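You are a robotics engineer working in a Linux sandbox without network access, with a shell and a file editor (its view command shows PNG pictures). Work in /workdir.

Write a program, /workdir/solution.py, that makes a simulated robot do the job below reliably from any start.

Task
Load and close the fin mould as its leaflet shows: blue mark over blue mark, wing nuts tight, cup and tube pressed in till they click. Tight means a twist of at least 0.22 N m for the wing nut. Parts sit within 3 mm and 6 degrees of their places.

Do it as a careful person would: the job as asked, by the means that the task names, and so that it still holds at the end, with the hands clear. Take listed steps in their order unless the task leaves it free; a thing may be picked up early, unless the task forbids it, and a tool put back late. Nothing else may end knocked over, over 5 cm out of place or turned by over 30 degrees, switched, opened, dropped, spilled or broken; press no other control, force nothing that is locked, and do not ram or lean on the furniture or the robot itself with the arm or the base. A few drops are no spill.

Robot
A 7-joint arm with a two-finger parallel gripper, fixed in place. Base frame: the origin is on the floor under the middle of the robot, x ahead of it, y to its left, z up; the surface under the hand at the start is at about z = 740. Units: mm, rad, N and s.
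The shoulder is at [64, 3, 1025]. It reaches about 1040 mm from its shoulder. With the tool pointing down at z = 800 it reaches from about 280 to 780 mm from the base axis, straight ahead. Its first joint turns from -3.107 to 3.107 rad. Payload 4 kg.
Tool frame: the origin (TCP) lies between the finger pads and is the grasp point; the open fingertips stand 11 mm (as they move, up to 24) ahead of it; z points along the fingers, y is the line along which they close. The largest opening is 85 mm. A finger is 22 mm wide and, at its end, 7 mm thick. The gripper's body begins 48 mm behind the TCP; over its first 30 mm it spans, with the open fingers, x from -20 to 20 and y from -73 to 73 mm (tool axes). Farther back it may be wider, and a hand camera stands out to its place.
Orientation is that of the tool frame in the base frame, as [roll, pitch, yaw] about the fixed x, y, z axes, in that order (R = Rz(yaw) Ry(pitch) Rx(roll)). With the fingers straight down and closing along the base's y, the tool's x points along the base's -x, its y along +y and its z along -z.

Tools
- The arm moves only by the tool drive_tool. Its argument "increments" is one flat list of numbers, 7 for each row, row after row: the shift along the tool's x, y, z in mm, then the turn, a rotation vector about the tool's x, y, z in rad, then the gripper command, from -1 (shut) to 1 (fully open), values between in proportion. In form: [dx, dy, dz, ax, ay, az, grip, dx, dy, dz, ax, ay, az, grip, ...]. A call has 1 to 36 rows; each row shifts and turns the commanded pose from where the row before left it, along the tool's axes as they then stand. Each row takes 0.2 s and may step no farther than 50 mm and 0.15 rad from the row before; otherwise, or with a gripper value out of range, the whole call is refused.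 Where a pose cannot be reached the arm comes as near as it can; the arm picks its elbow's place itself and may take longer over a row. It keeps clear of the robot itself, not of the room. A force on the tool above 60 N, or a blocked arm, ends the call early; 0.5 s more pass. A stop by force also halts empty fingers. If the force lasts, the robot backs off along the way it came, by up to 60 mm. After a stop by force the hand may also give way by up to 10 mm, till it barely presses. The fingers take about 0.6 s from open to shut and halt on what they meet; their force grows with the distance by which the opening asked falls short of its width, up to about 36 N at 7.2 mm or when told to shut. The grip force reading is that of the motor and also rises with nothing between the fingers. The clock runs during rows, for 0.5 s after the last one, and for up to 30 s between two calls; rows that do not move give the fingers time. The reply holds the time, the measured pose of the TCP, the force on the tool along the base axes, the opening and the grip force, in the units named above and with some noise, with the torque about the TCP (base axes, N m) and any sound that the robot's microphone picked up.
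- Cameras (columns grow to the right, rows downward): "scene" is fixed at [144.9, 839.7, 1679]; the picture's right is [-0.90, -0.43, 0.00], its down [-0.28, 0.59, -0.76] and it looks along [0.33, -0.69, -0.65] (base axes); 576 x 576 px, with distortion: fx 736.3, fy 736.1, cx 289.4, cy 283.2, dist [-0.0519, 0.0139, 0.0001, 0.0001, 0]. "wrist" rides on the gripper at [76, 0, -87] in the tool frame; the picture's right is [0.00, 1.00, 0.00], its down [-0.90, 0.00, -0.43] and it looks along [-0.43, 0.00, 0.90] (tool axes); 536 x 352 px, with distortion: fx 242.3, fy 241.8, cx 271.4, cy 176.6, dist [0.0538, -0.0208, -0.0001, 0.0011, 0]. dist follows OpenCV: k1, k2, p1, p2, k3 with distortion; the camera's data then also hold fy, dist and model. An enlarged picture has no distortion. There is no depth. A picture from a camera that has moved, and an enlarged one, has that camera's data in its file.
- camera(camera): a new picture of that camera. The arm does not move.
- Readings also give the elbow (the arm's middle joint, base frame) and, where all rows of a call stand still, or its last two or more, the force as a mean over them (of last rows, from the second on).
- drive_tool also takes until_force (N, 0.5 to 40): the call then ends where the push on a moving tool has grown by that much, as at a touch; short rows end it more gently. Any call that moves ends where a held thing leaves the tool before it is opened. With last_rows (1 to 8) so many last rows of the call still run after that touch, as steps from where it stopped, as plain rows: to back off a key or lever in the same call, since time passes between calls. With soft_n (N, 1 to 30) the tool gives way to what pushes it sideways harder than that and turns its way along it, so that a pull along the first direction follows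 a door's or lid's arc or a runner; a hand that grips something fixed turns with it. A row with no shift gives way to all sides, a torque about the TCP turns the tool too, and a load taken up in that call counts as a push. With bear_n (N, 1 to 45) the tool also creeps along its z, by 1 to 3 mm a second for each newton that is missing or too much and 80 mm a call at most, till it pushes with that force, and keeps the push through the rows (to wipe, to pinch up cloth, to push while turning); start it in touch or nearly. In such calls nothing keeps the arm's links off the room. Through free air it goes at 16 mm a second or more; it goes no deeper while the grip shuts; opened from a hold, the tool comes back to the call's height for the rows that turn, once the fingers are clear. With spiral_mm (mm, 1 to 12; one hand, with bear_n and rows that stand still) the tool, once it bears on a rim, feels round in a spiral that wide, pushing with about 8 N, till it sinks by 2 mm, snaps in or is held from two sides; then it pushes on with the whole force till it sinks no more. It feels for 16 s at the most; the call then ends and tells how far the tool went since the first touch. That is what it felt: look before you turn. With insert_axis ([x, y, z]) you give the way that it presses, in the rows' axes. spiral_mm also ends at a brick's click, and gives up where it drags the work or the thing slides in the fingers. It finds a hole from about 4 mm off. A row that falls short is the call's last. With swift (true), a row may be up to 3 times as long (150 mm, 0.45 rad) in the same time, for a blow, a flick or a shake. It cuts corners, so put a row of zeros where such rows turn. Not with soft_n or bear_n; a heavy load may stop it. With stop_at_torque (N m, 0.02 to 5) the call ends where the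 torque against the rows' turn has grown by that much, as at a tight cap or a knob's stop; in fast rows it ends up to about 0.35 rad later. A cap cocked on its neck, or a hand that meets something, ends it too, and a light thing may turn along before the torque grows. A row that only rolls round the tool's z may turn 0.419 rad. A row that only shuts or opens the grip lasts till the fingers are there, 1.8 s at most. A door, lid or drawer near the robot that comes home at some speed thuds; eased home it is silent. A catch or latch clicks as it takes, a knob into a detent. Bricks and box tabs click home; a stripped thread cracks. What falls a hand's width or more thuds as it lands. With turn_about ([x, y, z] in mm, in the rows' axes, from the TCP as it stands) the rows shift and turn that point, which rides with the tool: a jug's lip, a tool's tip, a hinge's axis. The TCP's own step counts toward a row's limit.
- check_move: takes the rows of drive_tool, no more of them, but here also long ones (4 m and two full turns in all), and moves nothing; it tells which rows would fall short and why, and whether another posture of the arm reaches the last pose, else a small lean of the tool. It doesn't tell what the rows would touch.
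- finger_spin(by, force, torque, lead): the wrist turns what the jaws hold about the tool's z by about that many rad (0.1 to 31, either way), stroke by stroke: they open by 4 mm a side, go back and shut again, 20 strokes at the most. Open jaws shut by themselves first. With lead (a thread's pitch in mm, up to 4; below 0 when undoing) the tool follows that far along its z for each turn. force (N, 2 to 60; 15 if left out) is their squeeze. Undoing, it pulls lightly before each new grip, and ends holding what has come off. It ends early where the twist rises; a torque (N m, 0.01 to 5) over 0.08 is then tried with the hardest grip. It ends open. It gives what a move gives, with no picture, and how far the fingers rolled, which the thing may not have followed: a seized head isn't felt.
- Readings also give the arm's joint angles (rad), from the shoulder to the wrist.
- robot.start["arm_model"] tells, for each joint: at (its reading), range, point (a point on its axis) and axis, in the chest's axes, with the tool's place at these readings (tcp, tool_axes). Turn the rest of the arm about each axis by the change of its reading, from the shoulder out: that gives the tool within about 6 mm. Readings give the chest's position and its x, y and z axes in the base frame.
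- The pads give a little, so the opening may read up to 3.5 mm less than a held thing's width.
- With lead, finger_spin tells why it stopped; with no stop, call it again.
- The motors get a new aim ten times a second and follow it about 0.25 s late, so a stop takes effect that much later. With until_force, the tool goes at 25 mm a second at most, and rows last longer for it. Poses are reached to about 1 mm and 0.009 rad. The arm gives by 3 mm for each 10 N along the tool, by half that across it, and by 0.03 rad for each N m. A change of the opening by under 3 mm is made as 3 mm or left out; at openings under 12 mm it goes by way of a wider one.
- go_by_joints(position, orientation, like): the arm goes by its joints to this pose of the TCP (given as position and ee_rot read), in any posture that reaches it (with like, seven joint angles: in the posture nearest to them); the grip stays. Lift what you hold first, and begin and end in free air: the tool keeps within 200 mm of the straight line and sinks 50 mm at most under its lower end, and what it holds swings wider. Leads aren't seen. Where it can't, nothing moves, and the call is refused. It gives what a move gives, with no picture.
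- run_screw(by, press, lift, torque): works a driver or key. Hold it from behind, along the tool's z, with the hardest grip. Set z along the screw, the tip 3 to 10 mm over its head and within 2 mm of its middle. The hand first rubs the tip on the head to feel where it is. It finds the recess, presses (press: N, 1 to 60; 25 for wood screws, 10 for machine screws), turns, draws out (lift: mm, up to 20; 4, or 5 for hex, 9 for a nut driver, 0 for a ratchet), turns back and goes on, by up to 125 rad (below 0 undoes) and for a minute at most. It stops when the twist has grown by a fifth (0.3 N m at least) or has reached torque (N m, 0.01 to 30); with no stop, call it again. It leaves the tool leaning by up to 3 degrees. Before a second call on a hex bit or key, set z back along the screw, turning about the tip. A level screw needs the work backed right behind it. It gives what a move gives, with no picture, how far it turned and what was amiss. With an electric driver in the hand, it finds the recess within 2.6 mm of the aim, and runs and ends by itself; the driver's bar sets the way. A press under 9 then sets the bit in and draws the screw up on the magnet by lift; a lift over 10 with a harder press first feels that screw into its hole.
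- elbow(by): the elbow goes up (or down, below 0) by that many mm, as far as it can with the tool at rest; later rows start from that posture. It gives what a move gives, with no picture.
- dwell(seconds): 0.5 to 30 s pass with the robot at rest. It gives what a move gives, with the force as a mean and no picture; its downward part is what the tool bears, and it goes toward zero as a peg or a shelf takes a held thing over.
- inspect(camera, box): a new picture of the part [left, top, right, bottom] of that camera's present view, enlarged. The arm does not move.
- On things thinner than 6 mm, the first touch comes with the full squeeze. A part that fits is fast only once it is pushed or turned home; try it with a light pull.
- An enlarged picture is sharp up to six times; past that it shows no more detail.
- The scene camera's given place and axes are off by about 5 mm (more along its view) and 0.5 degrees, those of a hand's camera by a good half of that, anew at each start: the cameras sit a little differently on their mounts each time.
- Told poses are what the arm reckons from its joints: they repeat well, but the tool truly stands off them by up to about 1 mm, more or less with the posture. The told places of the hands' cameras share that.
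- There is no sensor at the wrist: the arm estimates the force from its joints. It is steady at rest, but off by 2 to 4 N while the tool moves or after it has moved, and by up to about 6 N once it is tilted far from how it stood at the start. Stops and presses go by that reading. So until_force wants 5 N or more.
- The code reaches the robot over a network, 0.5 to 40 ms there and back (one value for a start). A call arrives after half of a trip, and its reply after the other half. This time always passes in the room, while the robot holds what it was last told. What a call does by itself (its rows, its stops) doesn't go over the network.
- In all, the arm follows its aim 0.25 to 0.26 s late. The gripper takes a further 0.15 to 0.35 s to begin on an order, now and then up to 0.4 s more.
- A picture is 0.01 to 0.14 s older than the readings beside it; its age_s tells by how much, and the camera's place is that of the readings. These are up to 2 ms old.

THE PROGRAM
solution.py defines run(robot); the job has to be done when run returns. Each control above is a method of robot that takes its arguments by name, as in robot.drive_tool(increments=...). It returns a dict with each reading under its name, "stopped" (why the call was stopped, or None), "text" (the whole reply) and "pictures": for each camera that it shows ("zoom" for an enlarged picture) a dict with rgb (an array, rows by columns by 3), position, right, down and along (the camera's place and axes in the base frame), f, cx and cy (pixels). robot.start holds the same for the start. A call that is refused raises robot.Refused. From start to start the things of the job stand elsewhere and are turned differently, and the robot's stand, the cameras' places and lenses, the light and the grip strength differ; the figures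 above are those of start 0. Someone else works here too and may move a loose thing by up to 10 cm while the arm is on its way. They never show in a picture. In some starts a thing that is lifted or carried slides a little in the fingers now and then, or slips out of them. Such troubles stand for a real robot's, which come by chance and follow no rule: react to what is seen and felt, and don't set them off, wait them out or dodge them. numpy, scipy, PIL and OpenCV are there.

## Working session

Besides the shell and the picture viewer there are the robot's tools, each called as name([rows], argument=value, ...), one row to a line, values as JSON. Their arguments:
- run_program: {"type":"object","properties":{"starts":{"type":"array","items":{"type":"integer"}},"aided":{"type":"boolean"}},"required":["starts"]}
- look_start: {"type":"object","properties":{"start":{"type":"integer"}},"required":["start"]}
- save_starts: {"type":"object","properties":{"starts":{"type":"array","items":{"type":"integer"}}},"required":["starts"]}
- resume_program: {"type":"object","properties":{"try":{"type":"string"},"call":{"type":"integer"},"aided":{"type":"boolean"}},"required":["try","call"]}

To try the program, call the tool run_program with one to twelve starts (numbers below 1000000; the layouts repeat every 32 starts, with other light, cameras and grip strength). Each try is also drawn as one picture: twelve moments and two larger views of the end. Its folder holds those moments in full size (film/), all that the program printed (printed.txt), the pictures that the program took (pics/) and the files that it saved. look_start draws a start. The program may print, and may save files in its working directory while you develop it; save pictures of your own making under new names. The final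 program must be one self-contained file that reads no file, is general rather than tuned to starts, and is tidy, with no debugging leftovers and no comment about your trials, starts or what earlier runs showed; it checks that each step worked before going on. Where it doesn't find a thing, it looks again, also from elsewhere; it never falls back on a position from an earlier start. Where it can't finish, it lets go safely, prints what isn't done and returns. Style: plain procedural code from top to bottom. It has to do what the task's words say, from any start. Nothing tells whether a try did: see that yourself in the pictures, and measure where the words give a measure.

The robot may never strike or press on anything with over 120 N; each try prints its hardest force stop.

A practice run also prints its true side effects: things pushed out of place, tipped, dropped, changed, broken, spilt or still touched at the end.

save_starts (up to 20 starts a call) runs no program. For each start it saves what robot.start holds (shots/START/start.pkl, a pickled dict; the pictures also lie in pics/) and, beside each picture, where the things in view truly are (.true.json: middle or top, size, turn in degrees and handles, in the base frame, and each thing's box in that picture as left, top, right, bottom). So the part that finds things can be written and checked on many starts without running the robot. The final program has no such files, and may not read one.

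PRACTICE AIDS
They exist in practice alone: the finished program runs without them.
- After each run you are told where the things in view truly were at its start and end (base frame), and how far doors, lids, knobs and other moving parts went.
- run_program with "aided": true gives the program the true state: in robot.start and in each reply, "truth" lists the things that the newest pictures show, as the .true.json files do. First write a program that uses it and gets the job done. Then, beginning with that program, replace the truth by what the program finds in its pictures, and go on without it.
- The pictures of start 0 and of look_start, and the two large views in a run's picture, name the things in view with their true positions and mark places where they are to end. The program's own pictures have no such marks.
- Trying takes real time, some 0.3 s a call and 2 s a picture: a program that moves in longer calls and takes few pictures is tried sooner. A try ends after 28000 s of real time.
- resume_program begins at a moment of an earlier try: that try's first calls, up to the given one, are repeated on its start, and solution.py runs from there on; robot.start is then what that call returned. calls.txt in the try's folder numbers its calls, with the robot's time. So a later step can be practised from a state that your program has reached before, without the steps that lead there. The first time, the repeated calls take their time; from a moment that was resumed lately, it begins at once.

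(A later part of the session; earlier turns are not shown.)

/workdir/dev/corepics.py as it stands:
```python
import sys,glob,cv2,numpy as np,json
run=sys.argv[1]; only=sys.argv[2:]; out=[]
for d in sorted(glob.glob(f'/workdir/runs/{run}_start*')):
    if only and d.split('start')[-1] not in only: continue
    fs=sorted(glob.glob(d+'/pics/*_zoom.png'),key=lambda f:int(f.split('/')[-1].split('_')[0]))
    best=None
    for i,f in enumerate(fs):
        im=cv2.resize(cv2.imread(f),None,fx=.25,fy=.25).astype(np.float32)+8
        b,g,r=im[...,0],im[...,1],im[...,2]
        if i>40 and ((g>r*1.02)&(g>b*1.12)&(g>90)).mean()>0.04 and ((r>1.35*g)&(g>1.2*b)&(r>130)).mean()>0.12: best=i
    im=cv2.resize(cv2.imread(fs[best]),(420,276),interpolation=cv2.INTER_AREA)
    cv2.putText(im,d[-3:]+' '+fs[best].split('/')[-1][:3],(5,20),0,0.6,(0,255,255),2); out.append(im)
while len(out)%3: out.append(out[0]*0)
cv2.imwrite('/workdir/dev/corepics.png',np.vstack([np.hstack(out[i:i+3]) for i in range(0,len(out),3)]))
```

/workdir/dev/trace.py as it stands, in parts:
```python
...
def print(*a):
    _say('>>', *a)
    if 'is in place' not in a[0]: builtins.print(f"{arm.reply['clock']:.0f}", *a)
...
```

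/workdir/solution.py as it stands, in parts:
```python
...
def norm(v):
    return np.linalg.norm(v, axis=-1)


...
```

View /workdir/dev/m1.png

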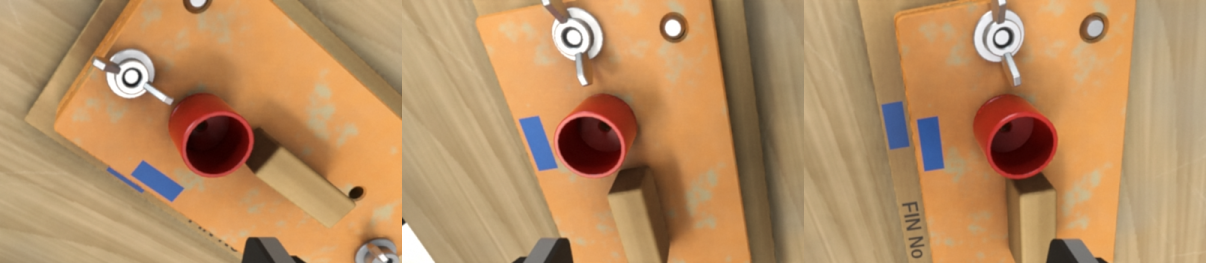

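run_program(starts=[224,225,226,227,228,229,230,231])

```text
start 224: the program ran to its end; ended at 806 s after 576 calls; force stops 0; side effects: none; picture: runs/049_start224/film.png
truly, at the start (base frame, mm): fin mould middle [557.0, 45.0, 770.0], turned -9.0 degrees; steel dowel middle [747.0, 23.0, 758.0], turned -100.0 degrees; steel dowel middle [532.0, -172.0, 758.0], turned 136.0 degrees; brass bush middle [731.0, -106.0, 749.0], turned 168.0 degrees; brass bush middle [785.0, -182.0, 749.0], turned -48.0 degrees; green fin core middle [494.0, -294.0, 749.0], turned 116.0 degrees; mould top middle [606.0, 224.0, 764.0], turned 6.0 degrees; wing nut middle [792.0, -377.0, 751.0], turned 68.0 degrees; wing nut middle [628.0, -280.0, 751.0], turned 11.0 degrees; red pouring cup middle [636.0, -188.0, 755.0], turned 77.0 degrees; white vent tube middle [705.0, -298.0, 775.0], turned -90.0 degrees
truly, at the end (base frame, mm): fin mould middle [557.0, 46.0, 770.0], turned -9.0 degrees; steel dowel middle [652.0, 66.0, 776.0], turned -105.0 degrees; steel dowel middle [475.0, 96.0, 776.0], turned 173.0 degrees; mould top middle [558.0, 45.0, 798.0], turned -9.0 degrees; wing nut middle [649.0, 22.0, 803.0], turned -102.0 degrees; wing nut middle [463.0, 53.0, 803.0], turned 90.0 degrees; red pouring cup middle [507.0, 46.0, 804.0], turned -79.0 degrees; white vent tube middle [611.0, 50.0, 809.0], turned -61.0 degrees; fin mould leaflet middle [956.0, -87.0, 873.0], turned -95.0 degrees; drilled block middle [705.0, -279.0, 749.0], turned -90.0 degrees
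truly, parts that move: brown mailer left inner wall turns from 90 (shut) to 0 (open) degrees: 0 at the start, 0 to 0 on the way, 0 at the end
The dowel is in place.
The dowel is in place.
The bush is in place.
The bush is in place.
The core is in place.
The top is in place.
The nut is in place.
The nut is in place.
The cup is in place.
The tube is in place.
The mould is loaded and closed.

start 225: the program ran to its end; ended at 815 s after 591 calls; force stops 0; side effects: none; picture: runs/049_start225/film.png
truly, at the start (base frame, mm): fin mould middle [640.0, 109.0, 770.0], turned 161.0 degrees; steel dowel middle [509.0, -38.0, 758.0], turned -146.0 degrees; steel dowel middle [428.0, 28.0, 758.0], turned -132.0 degrees; brass bush middle [434.0, -22.0, 749.0], turned -84.0 degrees; brass bush middle [460.0, 22.0, 749.0], turned 2.0 degrees; green fin core middle [427.0, -190.0, 749.0], turned -147.0 degrees; mould top middle [617.0, 407.0, 764.0], turned -123.0 degrees; wing nut middle [562.0, -167.0, 751.0], turned -154.0 degrees; wing nut middle [586.0, -85.0, 751.0], turned -89.0 degrees; red pouring cup middle [654.0, -306.0, 755.0], turned 0.0 degrees; white vent tube middle [708.0, -177.0, 775.0], turned -117.0 degrees
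truly, at the end (base frame, mm): fin mould middle [640.0, 109.0, 770.0], turned 161.0 degrees; steel dowel middle [713.0, 45.0, 776.0], turned -130.0 degrees; steel dowel middle [543.0, 104.0, 776.0], turned -130.0 degrees; mould top middle [640.0, 108.0, 798.0], turned 161.0 degrees; wing nut middle [554.0, 147.0, 803.0], turned -99.0 degrees; wing nut middle [731.0, 86.0, 803.0], turned 87.0 degrees; red pouring cup middle [690.0, 99.0, 804.0], turned 85.0 degrees; white vent tube middle [587.0, 113.0, 809.0], turned -95.0 degrees; fin mould leaflet middle [926.0, 58.0, 873.0], turned -97.0 degrees; drilled block middle [716.0, -161.0, 749.0], turned -117.0 degrees
truly, parts that move: brown mailer left inner wall turns from 90 (shut) to 0 (open) degrees: 0 at the start, 0 to 0 on the way, 0 at the end; brown mailer left wall top turns from 90 (shut) to 0 (open) degrees: 0 at the start, 0 to 0 on the way, 0 at the end; brown mailer left outer wall turns from 90 (shut) to 0 (open) degrees: -0 at the start, -0 to -0 on the way, -0 at the end; brown mailer left front ear turns from 90 (shut) to 0 (open) degrees: -0 at the start, -0 to -0 on the way, -0 at the end
The dowel is in place.
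The dowel is in place.
The bush is in place.
At the bush: no bush is to be seen
The bush is in place.
The core is in place.
The top is in place.
The nut is in place.
The nut is in place.
The cup is in place.
The tube is in place.
The mould is loaded and closed.

start 226: the program ran to its end; ended at 963 s after 661 calls; force stops 0; side effects: none; picture: runs/049_start226/film.png
truly, at the start (base frame, mm): fin mould middle [571.0, 60.0, 770.0], turned -180.0 degrees; steel dowel middle [761.0, -273.0, 758.0], turned 166.0 degrees; steel dowel middle [728.0, -41.0, 758.0], turned 112.0 degrees; brass bush middle [543.0, -222.0, 749.0], turned -87.0 degrees; brass bush middle [744.0, 25.0, 749.0], turned -168.0 degrees; green fin core middle [494.0, -119.0, 749.0], turned 148.0 degrees; mould top middle [586.0, 351.0, 764.0], turned -75.0 degrees; wing nut middle [639.0, -157.0, 751.0], turned -109.0 degrees; wing nut middle [493.0, -233.0, 751.0], turned -49.0 degrees; red pouring cup middle [758.0, -228.0, 755.0], turned 100.0 degrees; white vent tube middle [704.0, -192.0, 775.0], turned -91.0 degrees
truly, at the end (base frame, mm): fin mould middle [570.0, 61.0, 770.0], turned -179.0 degrees; steel dowel middle [481.0, 23.0, 776.0], turned 141.0 degrees; steel dowel middle [661.0, 27.0, 776.0], turned 125.0 degrees; mould top middle [570.0, 61.0, 798.0], turned -179.0 degrees; wing nut middle [664.0, 70.0, 803.0], turned 93.0 degrees; wing nut middle [476.0, 68.0, 803.0], turned 92.0 degrees; red pouring cup middle [620.0, 70.0, 804.0], turned -43.0 degrees; white vent tube middle [518.0, 47.0, 809.0], turned -123.0 degrees; drilled block middle [704.0, -174.0, 749.0], turned -91.0 degrees
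truly, parts that move: brown mailer left inner wall turns from 90 (shut) to 0 (open) degrees: 0 at the start, 0 to 0 on the way, 0 at the end; brown mailer left wall top turns from 90 (shut) to 0 (open) degrees: 0 at the start, 0 to 0 on the way, 0 at the end; brown mailer left outer wall turns from 90 (shut) to 0 (open) degrees: -0 at the start, -0 to -0 on the way, -0 at the end; brown mailer left front ear turns from 90 (shut) to 0 (open) degrees: -0 at the start, -0 to -0 on the way, -0 at the end
The dowel is in place.
The dowel is in place.
The bush is in place.
The bush is in place.
The core is in place.
The top is in place.
The nut is in place.
At the nut: the nut is not where it was
The nut is in place.
The cup is in place.
At the tube: the tube slipped out of the fingers
The tube is in place.
The mould is loaded and closed.

start 227: the program ran to its end; ended at 758 s after 541 calls; force stops 0; side effects: none; picture: runs/049_start227/film.png
truly, at the start (base frame, mm): fin mould middle [491.0, 72.0, 770.0], turned -91.0 degrees; steel dowel middle [618.0, -44.0, 758.0], turned 29.0 degrees; steel dowel middle [427.0, -137.0, 758.0], turned 36.0 degrees; brass bush middle [628.0, 137.0, 749.0], turned -159.0 degrees; brass bush middle [437.0, -183.0, 749.0], turned 164.0 degrees; green fin core middle [351.0, -129.0, 749.0], turned -89.0 degrees; mould top middle [427.0, 397.0, 764.0], turned 145.0 degrees; wing nut middle [468.0, -97.0, 751.0], turned -9.0 degrees; wing nut middle [353.0, -1.0, 751.0], turned 27.0 degrees; red pouring cup middle [519.0, -210.0, 755.0], turned 23.0 degrees; white vent tube middle [618.0, -207.0, 775.0], turned -98.0 degrees; drilled block middle [621.0, -190.0, 749.0], turned -98.0 degrees; fin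 mould leaflet middle [821.0, 110.0, 873.0], turned -79.0 degrees; black cleat middle [535.0, -380.0, 748.0], turned 5.0 degrees; zinc anode middle [415.0, -380.0, 748.0], turned -10.0 degrees
truly, at the end (base frame, mm): fin mould middle [490.0, 71.0, 770.0], turned -90.0 degrees; steel dowel middle [527.0, 160.0, 776.0], turned 56.0 degrees; steel dowel middle [526.0, -20.0, 776.0], turned 11.0 degrees; mould top middle [491.0, 70.0, 798.0], turned -90.0 degrees; wing nut middle [481.0, -23.0, 803.0], turned 75.0 degrees; wing nut middle [483.0, 165.0, 803.0], turned 102.0 degrees; red pouring cup middle [483.0, 120.0, 804.0], turned -3.0 degrees; white vent tube middle [503.0, 18.0, 809.0], turned -127.0 degrees; fin mould leaflet middle [821.0, 110.0, 873.0], turned -79.0 degrees; drilled block middle [621.0, -190.0, 749.0], turned -98.0 degrees
truly, parts that move: brown mailer left inner wall turns from 90 (shut) to 0 (open) degrees: 0 at the start, 0 to 0 on the way, 0 at the end; brown mailer left wall top turns from 90 (shut) to 0 (open) degrees: 0 at the start, 0 to 0 on the way, 0 at the end; brown mailer left back ear turns from 90 (shut) to 0 (open) degrees: 0 at the start, 0 to 0 on the way, 0 at the end; brown mailer left lid wing turns from 90 (shut) to 0 (open) degrees: 0 at the start, 0 to 0 on the way, 0 at the end
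The dowel is in place.
The dowel is in place.
The bush is in place.
The bush is in place.
The core is in place.
The top is in place.
The nut is in place.
The nut is in place.
The cup is in place.
The tube is in place.
The mould is loaded and closed.

start 228: the program ran to its end; ended at 756 s after 542 calls; force stops 0; side effects: none; picture: runs/049_start228/film.png
truly, at the start (base frame, mm): fin mould middle [473.0, 95.0, 770.0], turned 101.0 degrees; steel dowel middle [620.0, 238.0, 758.0], turned 83.0 degrees; steel dowel middle [521.0, -141.0, 758.0], turned 174.0 degrees; brass bush middle [629.0, 144.0, 749.0], turned -111.0 degrees; brass bush middle [466.0, -65.0, 749.0], turned 64.0 degrees; green fin core middle [456.0, -245.0, 749.0], turned -15.0 degrees; mould top middle [556.0, 408.0, 764.0], turned -78.0 degrees; wing nut middle [579.0, -217.0, 751.0], turned -158.0 degrees; wing nut middle [632.0, 92.0, 751.0], turned -146.0 degrees; red pouring cup middle [636.0, -5.0, 755.0], turned 102.0 degrees; white vent tube middle [655.0, -148.0, 775.0], turned -90.0 degrees; drilled block middle [655.0, -130.0, 749.0], turned -90.0 degrees; fin mould leaflet middle [843.0, -3.0, 873.0], turned -104.0 degrees
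truly, at the end (base frame, mm): fin mould middle [473.0, 94.0, 770.0], turned 101.0 degrees; steel dowel middle [421.0, 176.0, 776.0], turned 89.0 degrees; mould top middle [474.0, 94.0, 798.0], turned 101.0 degrees; wing nut middle [463.0, 188.0, 803.0], turned -55.0 degrees; wing nut middle [498.0, 4.0, 803.0], turned -85.0 degrees; red pouring cup middle [491.0, 46.0, 804.0], turned 162.0 degrees; white vent tube middle [451.0, 143.0, 809.0], turned -37.0 degrees; drilled block middle [655.0, -130.0, 749.0], turned -90.0 degrees
truly, parts that move: brown mailer left inner wall turns from 90 (shut) to 0 (open) degrees: 0 at the start, 0 to 0 on the way, 0 at the end; brown mailer left wall top turns from 90 (shut) to 0 (open) degrees: 0 at the start, 0 to 0 on the way, 0 at the end; brown mailer left outer wall turns from 90 (shut) to 0 (open) degrees: -0 at the start, -0 to -0 on the way, -0 at the end; brown mailer left back ear turns from 90 (shut) to 0 (open) degrees: 0 at the start, 0 to 0 on the way, 0 at the end
The dowel is in place.
The dowel is in place.
The bush is in place.
The bush is in place.
The core is in place.
The top is in place.
The nut is in place.
The nut is in place.
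The cup is in place.
The tube is in place.
The mould is loaded and closed.

start 229: the program ran to its end; ended at 848 s after 582 calls; force stops 0; side effects: none; picture: runs/049_start229/film.png
truly, at the start (base frame, mm): fin mould middle [660.0, 60.0, 770.0], turned -97.0 degrees; steel dowel middle [755.0, -208.0, 758.0], turned 117.0 degrees; steel dowel middle [533.0, -110.0, 758.0], turned 119.0 degrees; brass bush middle [540.0, -167.0, 749.0], turned -140.0 degrees; brass bush middle [583.0, -293.0, 749.0], turned -124.0 degrees; green fin core middle [358.0, -283.0, 749.0], turned -103.0 degrees; mould top middle [443.0, 172.0, 764.0], turned 118.0 degrees; wing nut middle [522.0, 3.0, 751.0], turned 137.0 degrees; wing nut middle [522.0, -260.0, 751.0], turned 104.0 degrees; red pouring cup middle [441.0, -277.0, 755.0], turned -145.0 degrees; white vent tube middle [659.0, -253.0, 775.0], turned -87.0 degrees; drilled block middle [658.0, -235.0, 749.0], turned -87.0 degrees; zinc anode middle [465.0, -430.0, 748.0], turned -10.0 degrees; black cleat middle [585.0, -430.0, 748.0], turned 5.0 degrees; brown mailer left inner wall middle [480.0, -546.0, 741.0], turned to 0.0 degrees (shut 90.0, open 0.0); brown mailer left wall top middle [480.0, -580.0, 741.0], turned to 0.0 degrees (shut 90.0, open 0.0)
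truly, at the end (base frame, mm): fin mould middle [659.0, 61.0, 770.0], turned -97.0 degrees; steel dowel middle [684.0, -33.0, 776.0], turned 129.0 degrees; steel dowel middle [705.0, 146.0, 776.0], turned 162.0 degrees; mould top middle [659.0, 61.0, 798.0], turned -96.0 degrees; wing nut middle [661.0, 155.0, 803.0], turned -82.0 degrees; wing nut middle [640.0, -32.0, 803.0], turned -94.0 degrees; red pouring cup middle [656.0, 112.0, 804.0], turned 13.0 degrees; white vent tube middle [666.0, 8.0, 809.0], turned -77.0 degrees; fin mould leaflet middle [912.0, -1.0, 873.0], turned -89.0 degrees; drilled block middle [658.0, -235.0, 749.0], turned -87.0 degrees
truly, parts that move: brown mailer left inner wall turns from 90 (shut) to 0 (open) degrees: 0 at the start, 0 to 0 on the way, 0 at the end; brown mailer left wall top turns from 90 (shut) to 0 (open) degrees: 0 at the start, 0 to 0 on the way, 0 at the end; brown mailer left outer wall turns from 90 (shut) to 0 (open) degrees: -0 at the start, -0 to -0 on the way, -0 at the end
The dowel is in place.
The dowel is in place.
The bush is in place.
At the bush: the bush is not where it was
The bush is in place.
The core is in place.
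The top is in place.
The nut is in place.
The nut is in place.
The cup is in place.
The tube is in place.
The mould is loaded and closed.

start 230: the program ran to its end; ended at 989 s after 699 calls; force stops 0; side effects: none; picture: runs/049_start230/film.png
truly, at the start (base frame, mm): fin mould middle [553.0, 96.0, 770.0], turned -16.0 degrees; steel dowel middle [647.0, -151.0, 758.0], turned 140.0 degrees; steel dowel middle [545.0, -85.0, 758.0], turned -110.0 degrees; brass bush middle [501.0, -327.0, 749.0], turned 176.0 degrees; brass bush middle [491.0, -361.0, 749.0], turned 107.0 degrees; green fin core middle [495.0, -207.0, 749.0], turned -133.0 degrees; mould top middle [516.0, 346.0, 764.0], turned -168.0 degrees; wing nut middle [800.0, -19.0, 751.0], turned 2.0 degrees; wing nut middle [629.0, -337.0, 751.0], turned 87.0 degrees; red pouring cup middle [759.0, -336.0, 755.0], turned 101.0 degrees; white vent tube middle [740.0, -222.0, 775.0], turned -83.0 degrees; zinc anode middle [515.0, -430.0, 748.0], turned -10.0 degrees; black cleat middle [635.0, -430.0, 748.0], turned 5.0 degrees; drilled block middle [738.0, -205.0, 749.0], turned -83.0 degrees
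truly, at the end (base frame, mm): fin mould middle [553.0, 96.0, 770.0], turned -16.0 degrees; steel dowel middle [649.0, 106.0, 776.0], turned 165.0 degrees; steel dowel middle [476.0, 155.0, 776.0], turned -83.0 degrees; mould top middle [553.0, 96.0, 798.0], turned -16.0 degrees; wing nut middle [460.0, 114.0, 803.0], turned 108.0 degrees; wing nut middle [641.0, 63.0, 803.0], turned 98.0 degrees; red pouring cup middle [503.0, 102.0, 804.0], turned -95.0 degrees; white vent tube middle [607.0, 94.0, 809.0], turned -64.0 degrees; drilled block middle [738.0, -204.0, 749.0], turned -83.0 degrees; fin mould leaflet middle [977.0, 74.0, 873.0], turned -92.0 degrees
truly, parts that move: brown mailer left inner wall turns from 90 (shut) to 0 (open) degrees: 0 at the start, 0 to 0 on the way, 0 at the end; brown mailer left wall top turns from 90 (shut) to 0 (open) degrees: 0 at the start, 0 to 0 on the way, 0 at the end; brown mailer left outer wall turns from 90 (shut) to 0 (open) degrees: -0 at the start, -0 to -0 on the way, -0 at the end; brown mailer left lid wing turns from 90 (shut) to 0 (open) degrees: 0 at the start, 0 to 0 on the way, 0 at the end
The dowel is in place.
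The dowel is in place.
The bush is in place.
The bush is in place.
The core is in place.
The top is in place.
The nut is in place.
At the nut: the nut slipped out of the fingers
At the nut: the nut is not where it was
The nut is in place.
The cup is in place.
The tube is in place.
The mould is loaded and closed.

start 231: the program ran to its end; ended at 737 s after 509 calls; force stops 0; side effects: none; picture: runs/049_start231/film.png
truly, at the start (base frame, mm): fin mould middle [489.0, 144.0, 770.0], turned 81.0 degrees; steel dowel middle [471.0, -56.0, 758.0], turned 12.0 degrees; steel dowel middle [582.0, -34.0, 758.0], turned 124.0 degrees; brass bush middle [663.0, 122.0, 749.0], turned 141.0 degrees; brass bush middle [518.0, -171.0, 749.0], turned -140.0 degrees; green fin core middle [418.0, -184.0, 749.0], turned -91.0 degrees; mould top middle [480.0, 428.0, 764.0], turned -101.0 degrees; wing nut middle [493.0, -108.0, 751.0], turned 115.0 degrees; wing nut middle [673.0, 186.0, 751.0], turned 99.0 degrees; red pouring cup middle [534.0, -229.0, 755.0], turned 129.0 degrees; white vent tube middle [678.0, -95.0, 775.0], turned -72.0 degrees; drilled block middle [673.0, -78.0, 749.0], turned -72.0 degrees
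truly, at the end (base frame, mm): fin mould middle [488.0, 144.0, 770.0], turned 81.0 degrees; steel dowel middle [440.0, 60.0, 776.0], turned 46.0 degrees; steel dowel middle [466.0, 238.0, 776.0], turned 166.0 degrees; mould top middle [488.0, 144.0, 798.0], turned 82.0 degrees; wing nut middle [483.0, 50.0, 803.0], turned -86.0 degrees; wing nut middle [510.0, 236.0, 803.0], turned 114.0 degrees; red pouring cup middle [489.0, 93.0, 804.0], turned 174.0 degrees; white vent tube middle [483.0, 197.0, 809.0], turned -40.0 degrees; drilled block middle [673.0, -78.0, 749.0], turned -72.0 degrees
truly, parts that move: brown mailer left inner wall turns from 90 (shut) to 0 (open) degrees: 0 at the start, 0 to 0 on the way, 0 at the end; brown mailer left wall top turns from 90 (shut) to 0 (open) degrees: 0 at the start, 0 to 0 on the way, 0 at the end; brown mailer left outer wall turns from 90 (shut) to 0 (open) degrees: -0 at the start, -0 to -0 on the way, -0 at the end; brown mailer left back ear turns from 90 (shut) to 0 (open) degrees: 0 at the start, 0 to 0 on the way, 0 at the end
The dowel is in place.
The dowel is in place.
The bush is in place.
The bush is in place.
The core is in place.
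The top is in place.
The nut is in place.
The nut is in place.
The cup is in place.
The tube is in place.
The mould is loaded and closed.
```

```bash
cd /workdir && python3 - <<'EOF'
import numpy as np
R={
224:((557,46,-9),(558,45,798,-9),[(652,66),(475,96)],[(649,22),(463,53)],(507,46),(611,50)),
225:((640,109,161),(640,108,798,161),[(713,45),(543,104)],[(554,147),(731,86)],(690,99),(587,113)),
226:((570,61,-179),(570,61,798,-179),[(481,23),(661,27)],[(664,70),(476,68)],(620,70),(518,47)),
227:((490,71,-90),(491,70,798,-90),[(527,160),(526,-20)],[(481,-23),(483,165)],(483,120),(503,18)),
228:((473,94,101),(474,94,798,101),[(421,176)],[(463,188),(498,4)],(491,46),(451,143)),
229:((659,61,-97),(659,61,798,-96),[(684,-33),(705,146)],[(661,155),(640,-32)],(656,112),(666,8)),
230:((553,96,-16),(553,96,798,-16),[(649,106),(476,155)],[(460,114),(641,63)],(503,102),(607,94)),
231:((488,144,81),(488,144,798,82),[(440,60),(466,238)],[(483,50),(510,236)],(489,93),(483,197)),
}
for s,(m,t,d,n,c,u) in R.items():
    a=np.radians(m[2]); M=np.array([[np.cos(a),np.sin(a)],[-np.sin(a),np.cos(a)]])
    e=lambda p,goals:min(np.linalg.norm(M@(np.array(p[:2])-m[:2])-g) for g in goals)
    print(s,'worst %.1f mm'%max([e(t,[(0,0)]),e(c,[(-50,-8)]),e(u,[(52,13)])]+[e(p,[(-90,36),(90,36)]) for p in d]+[e(p,[(-94,-8),(94,-8)]) for p in n]), t[3]-m[2],'deg')
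EOF
python3 dev/corepics.py 049; cat runs/04[789]_start*/printed.txt | grep "^At\|^While\|^Not" | sort | uniq -c; echo; grep -l "slipped" runs/04[789]_start*/printed.txt | wc -l; for d in runs/04[789]_start*; do cmp -s $d/solution.py solution.py || echo differs $d; done; grep -n "open(\|pickle\|truth\|time\.\|sleep" solution.py; python3 -m pyflakes solution.py 2>/dev/null | head; python3 -c "import ast;ast.parse(open('solution.py').read());print('ok')"
```

```text
224 worst 1.6 mm 0 deg
225 worst 1.3 mm 0 deg
226 worst 0.7 mm 0 deg
227 worst 1.4 mm 0 deg
228 worst 1.1 mm 0 deg
229 worst 1.5 mm 1 deg
230 worst 0.6 mm 0 deg
231 worst 1.8 mm 1 deg
      1 At the bush: no bush is to be seen
      2 At the bush: the bush is not where it was
      1 At the bush: the bush slipped out of the fingers
      1 At the core: the core does not go in
      2 At the core: the core slipped out of the fingers
      1 At the core: the fingers did not close on the core
      1 At the cup: no cup is to be seen
      1 At the cup: the cup is not where it was
      2 At the cup: the cup slipped out of the fingers
      2 At the nut: the nut is not where it was
      2 At the nut: the nut slipped out of the fingers
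      2 At the top: the top slipped out of the fingers
      1 At the tube: the tube slipped out of the fingers

9
ok
```

View /workdir/dev/corepics.png

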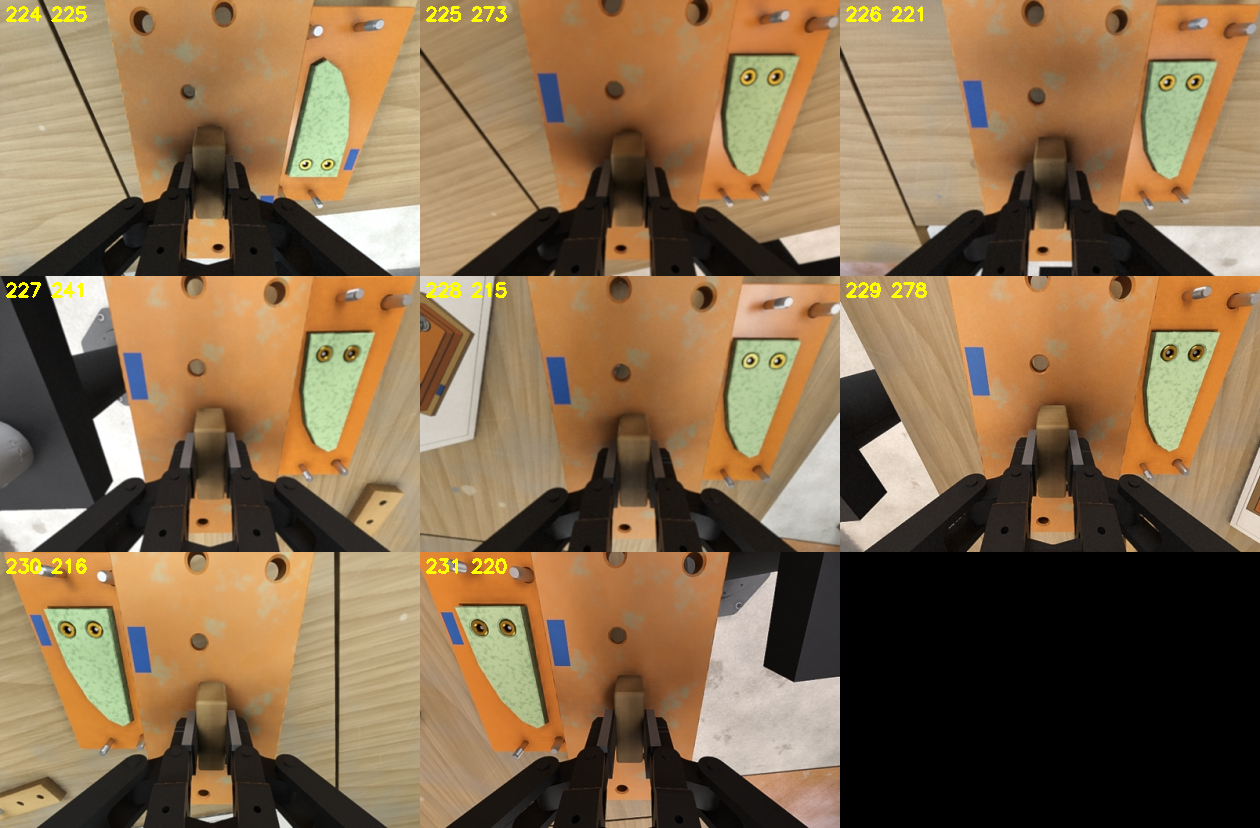

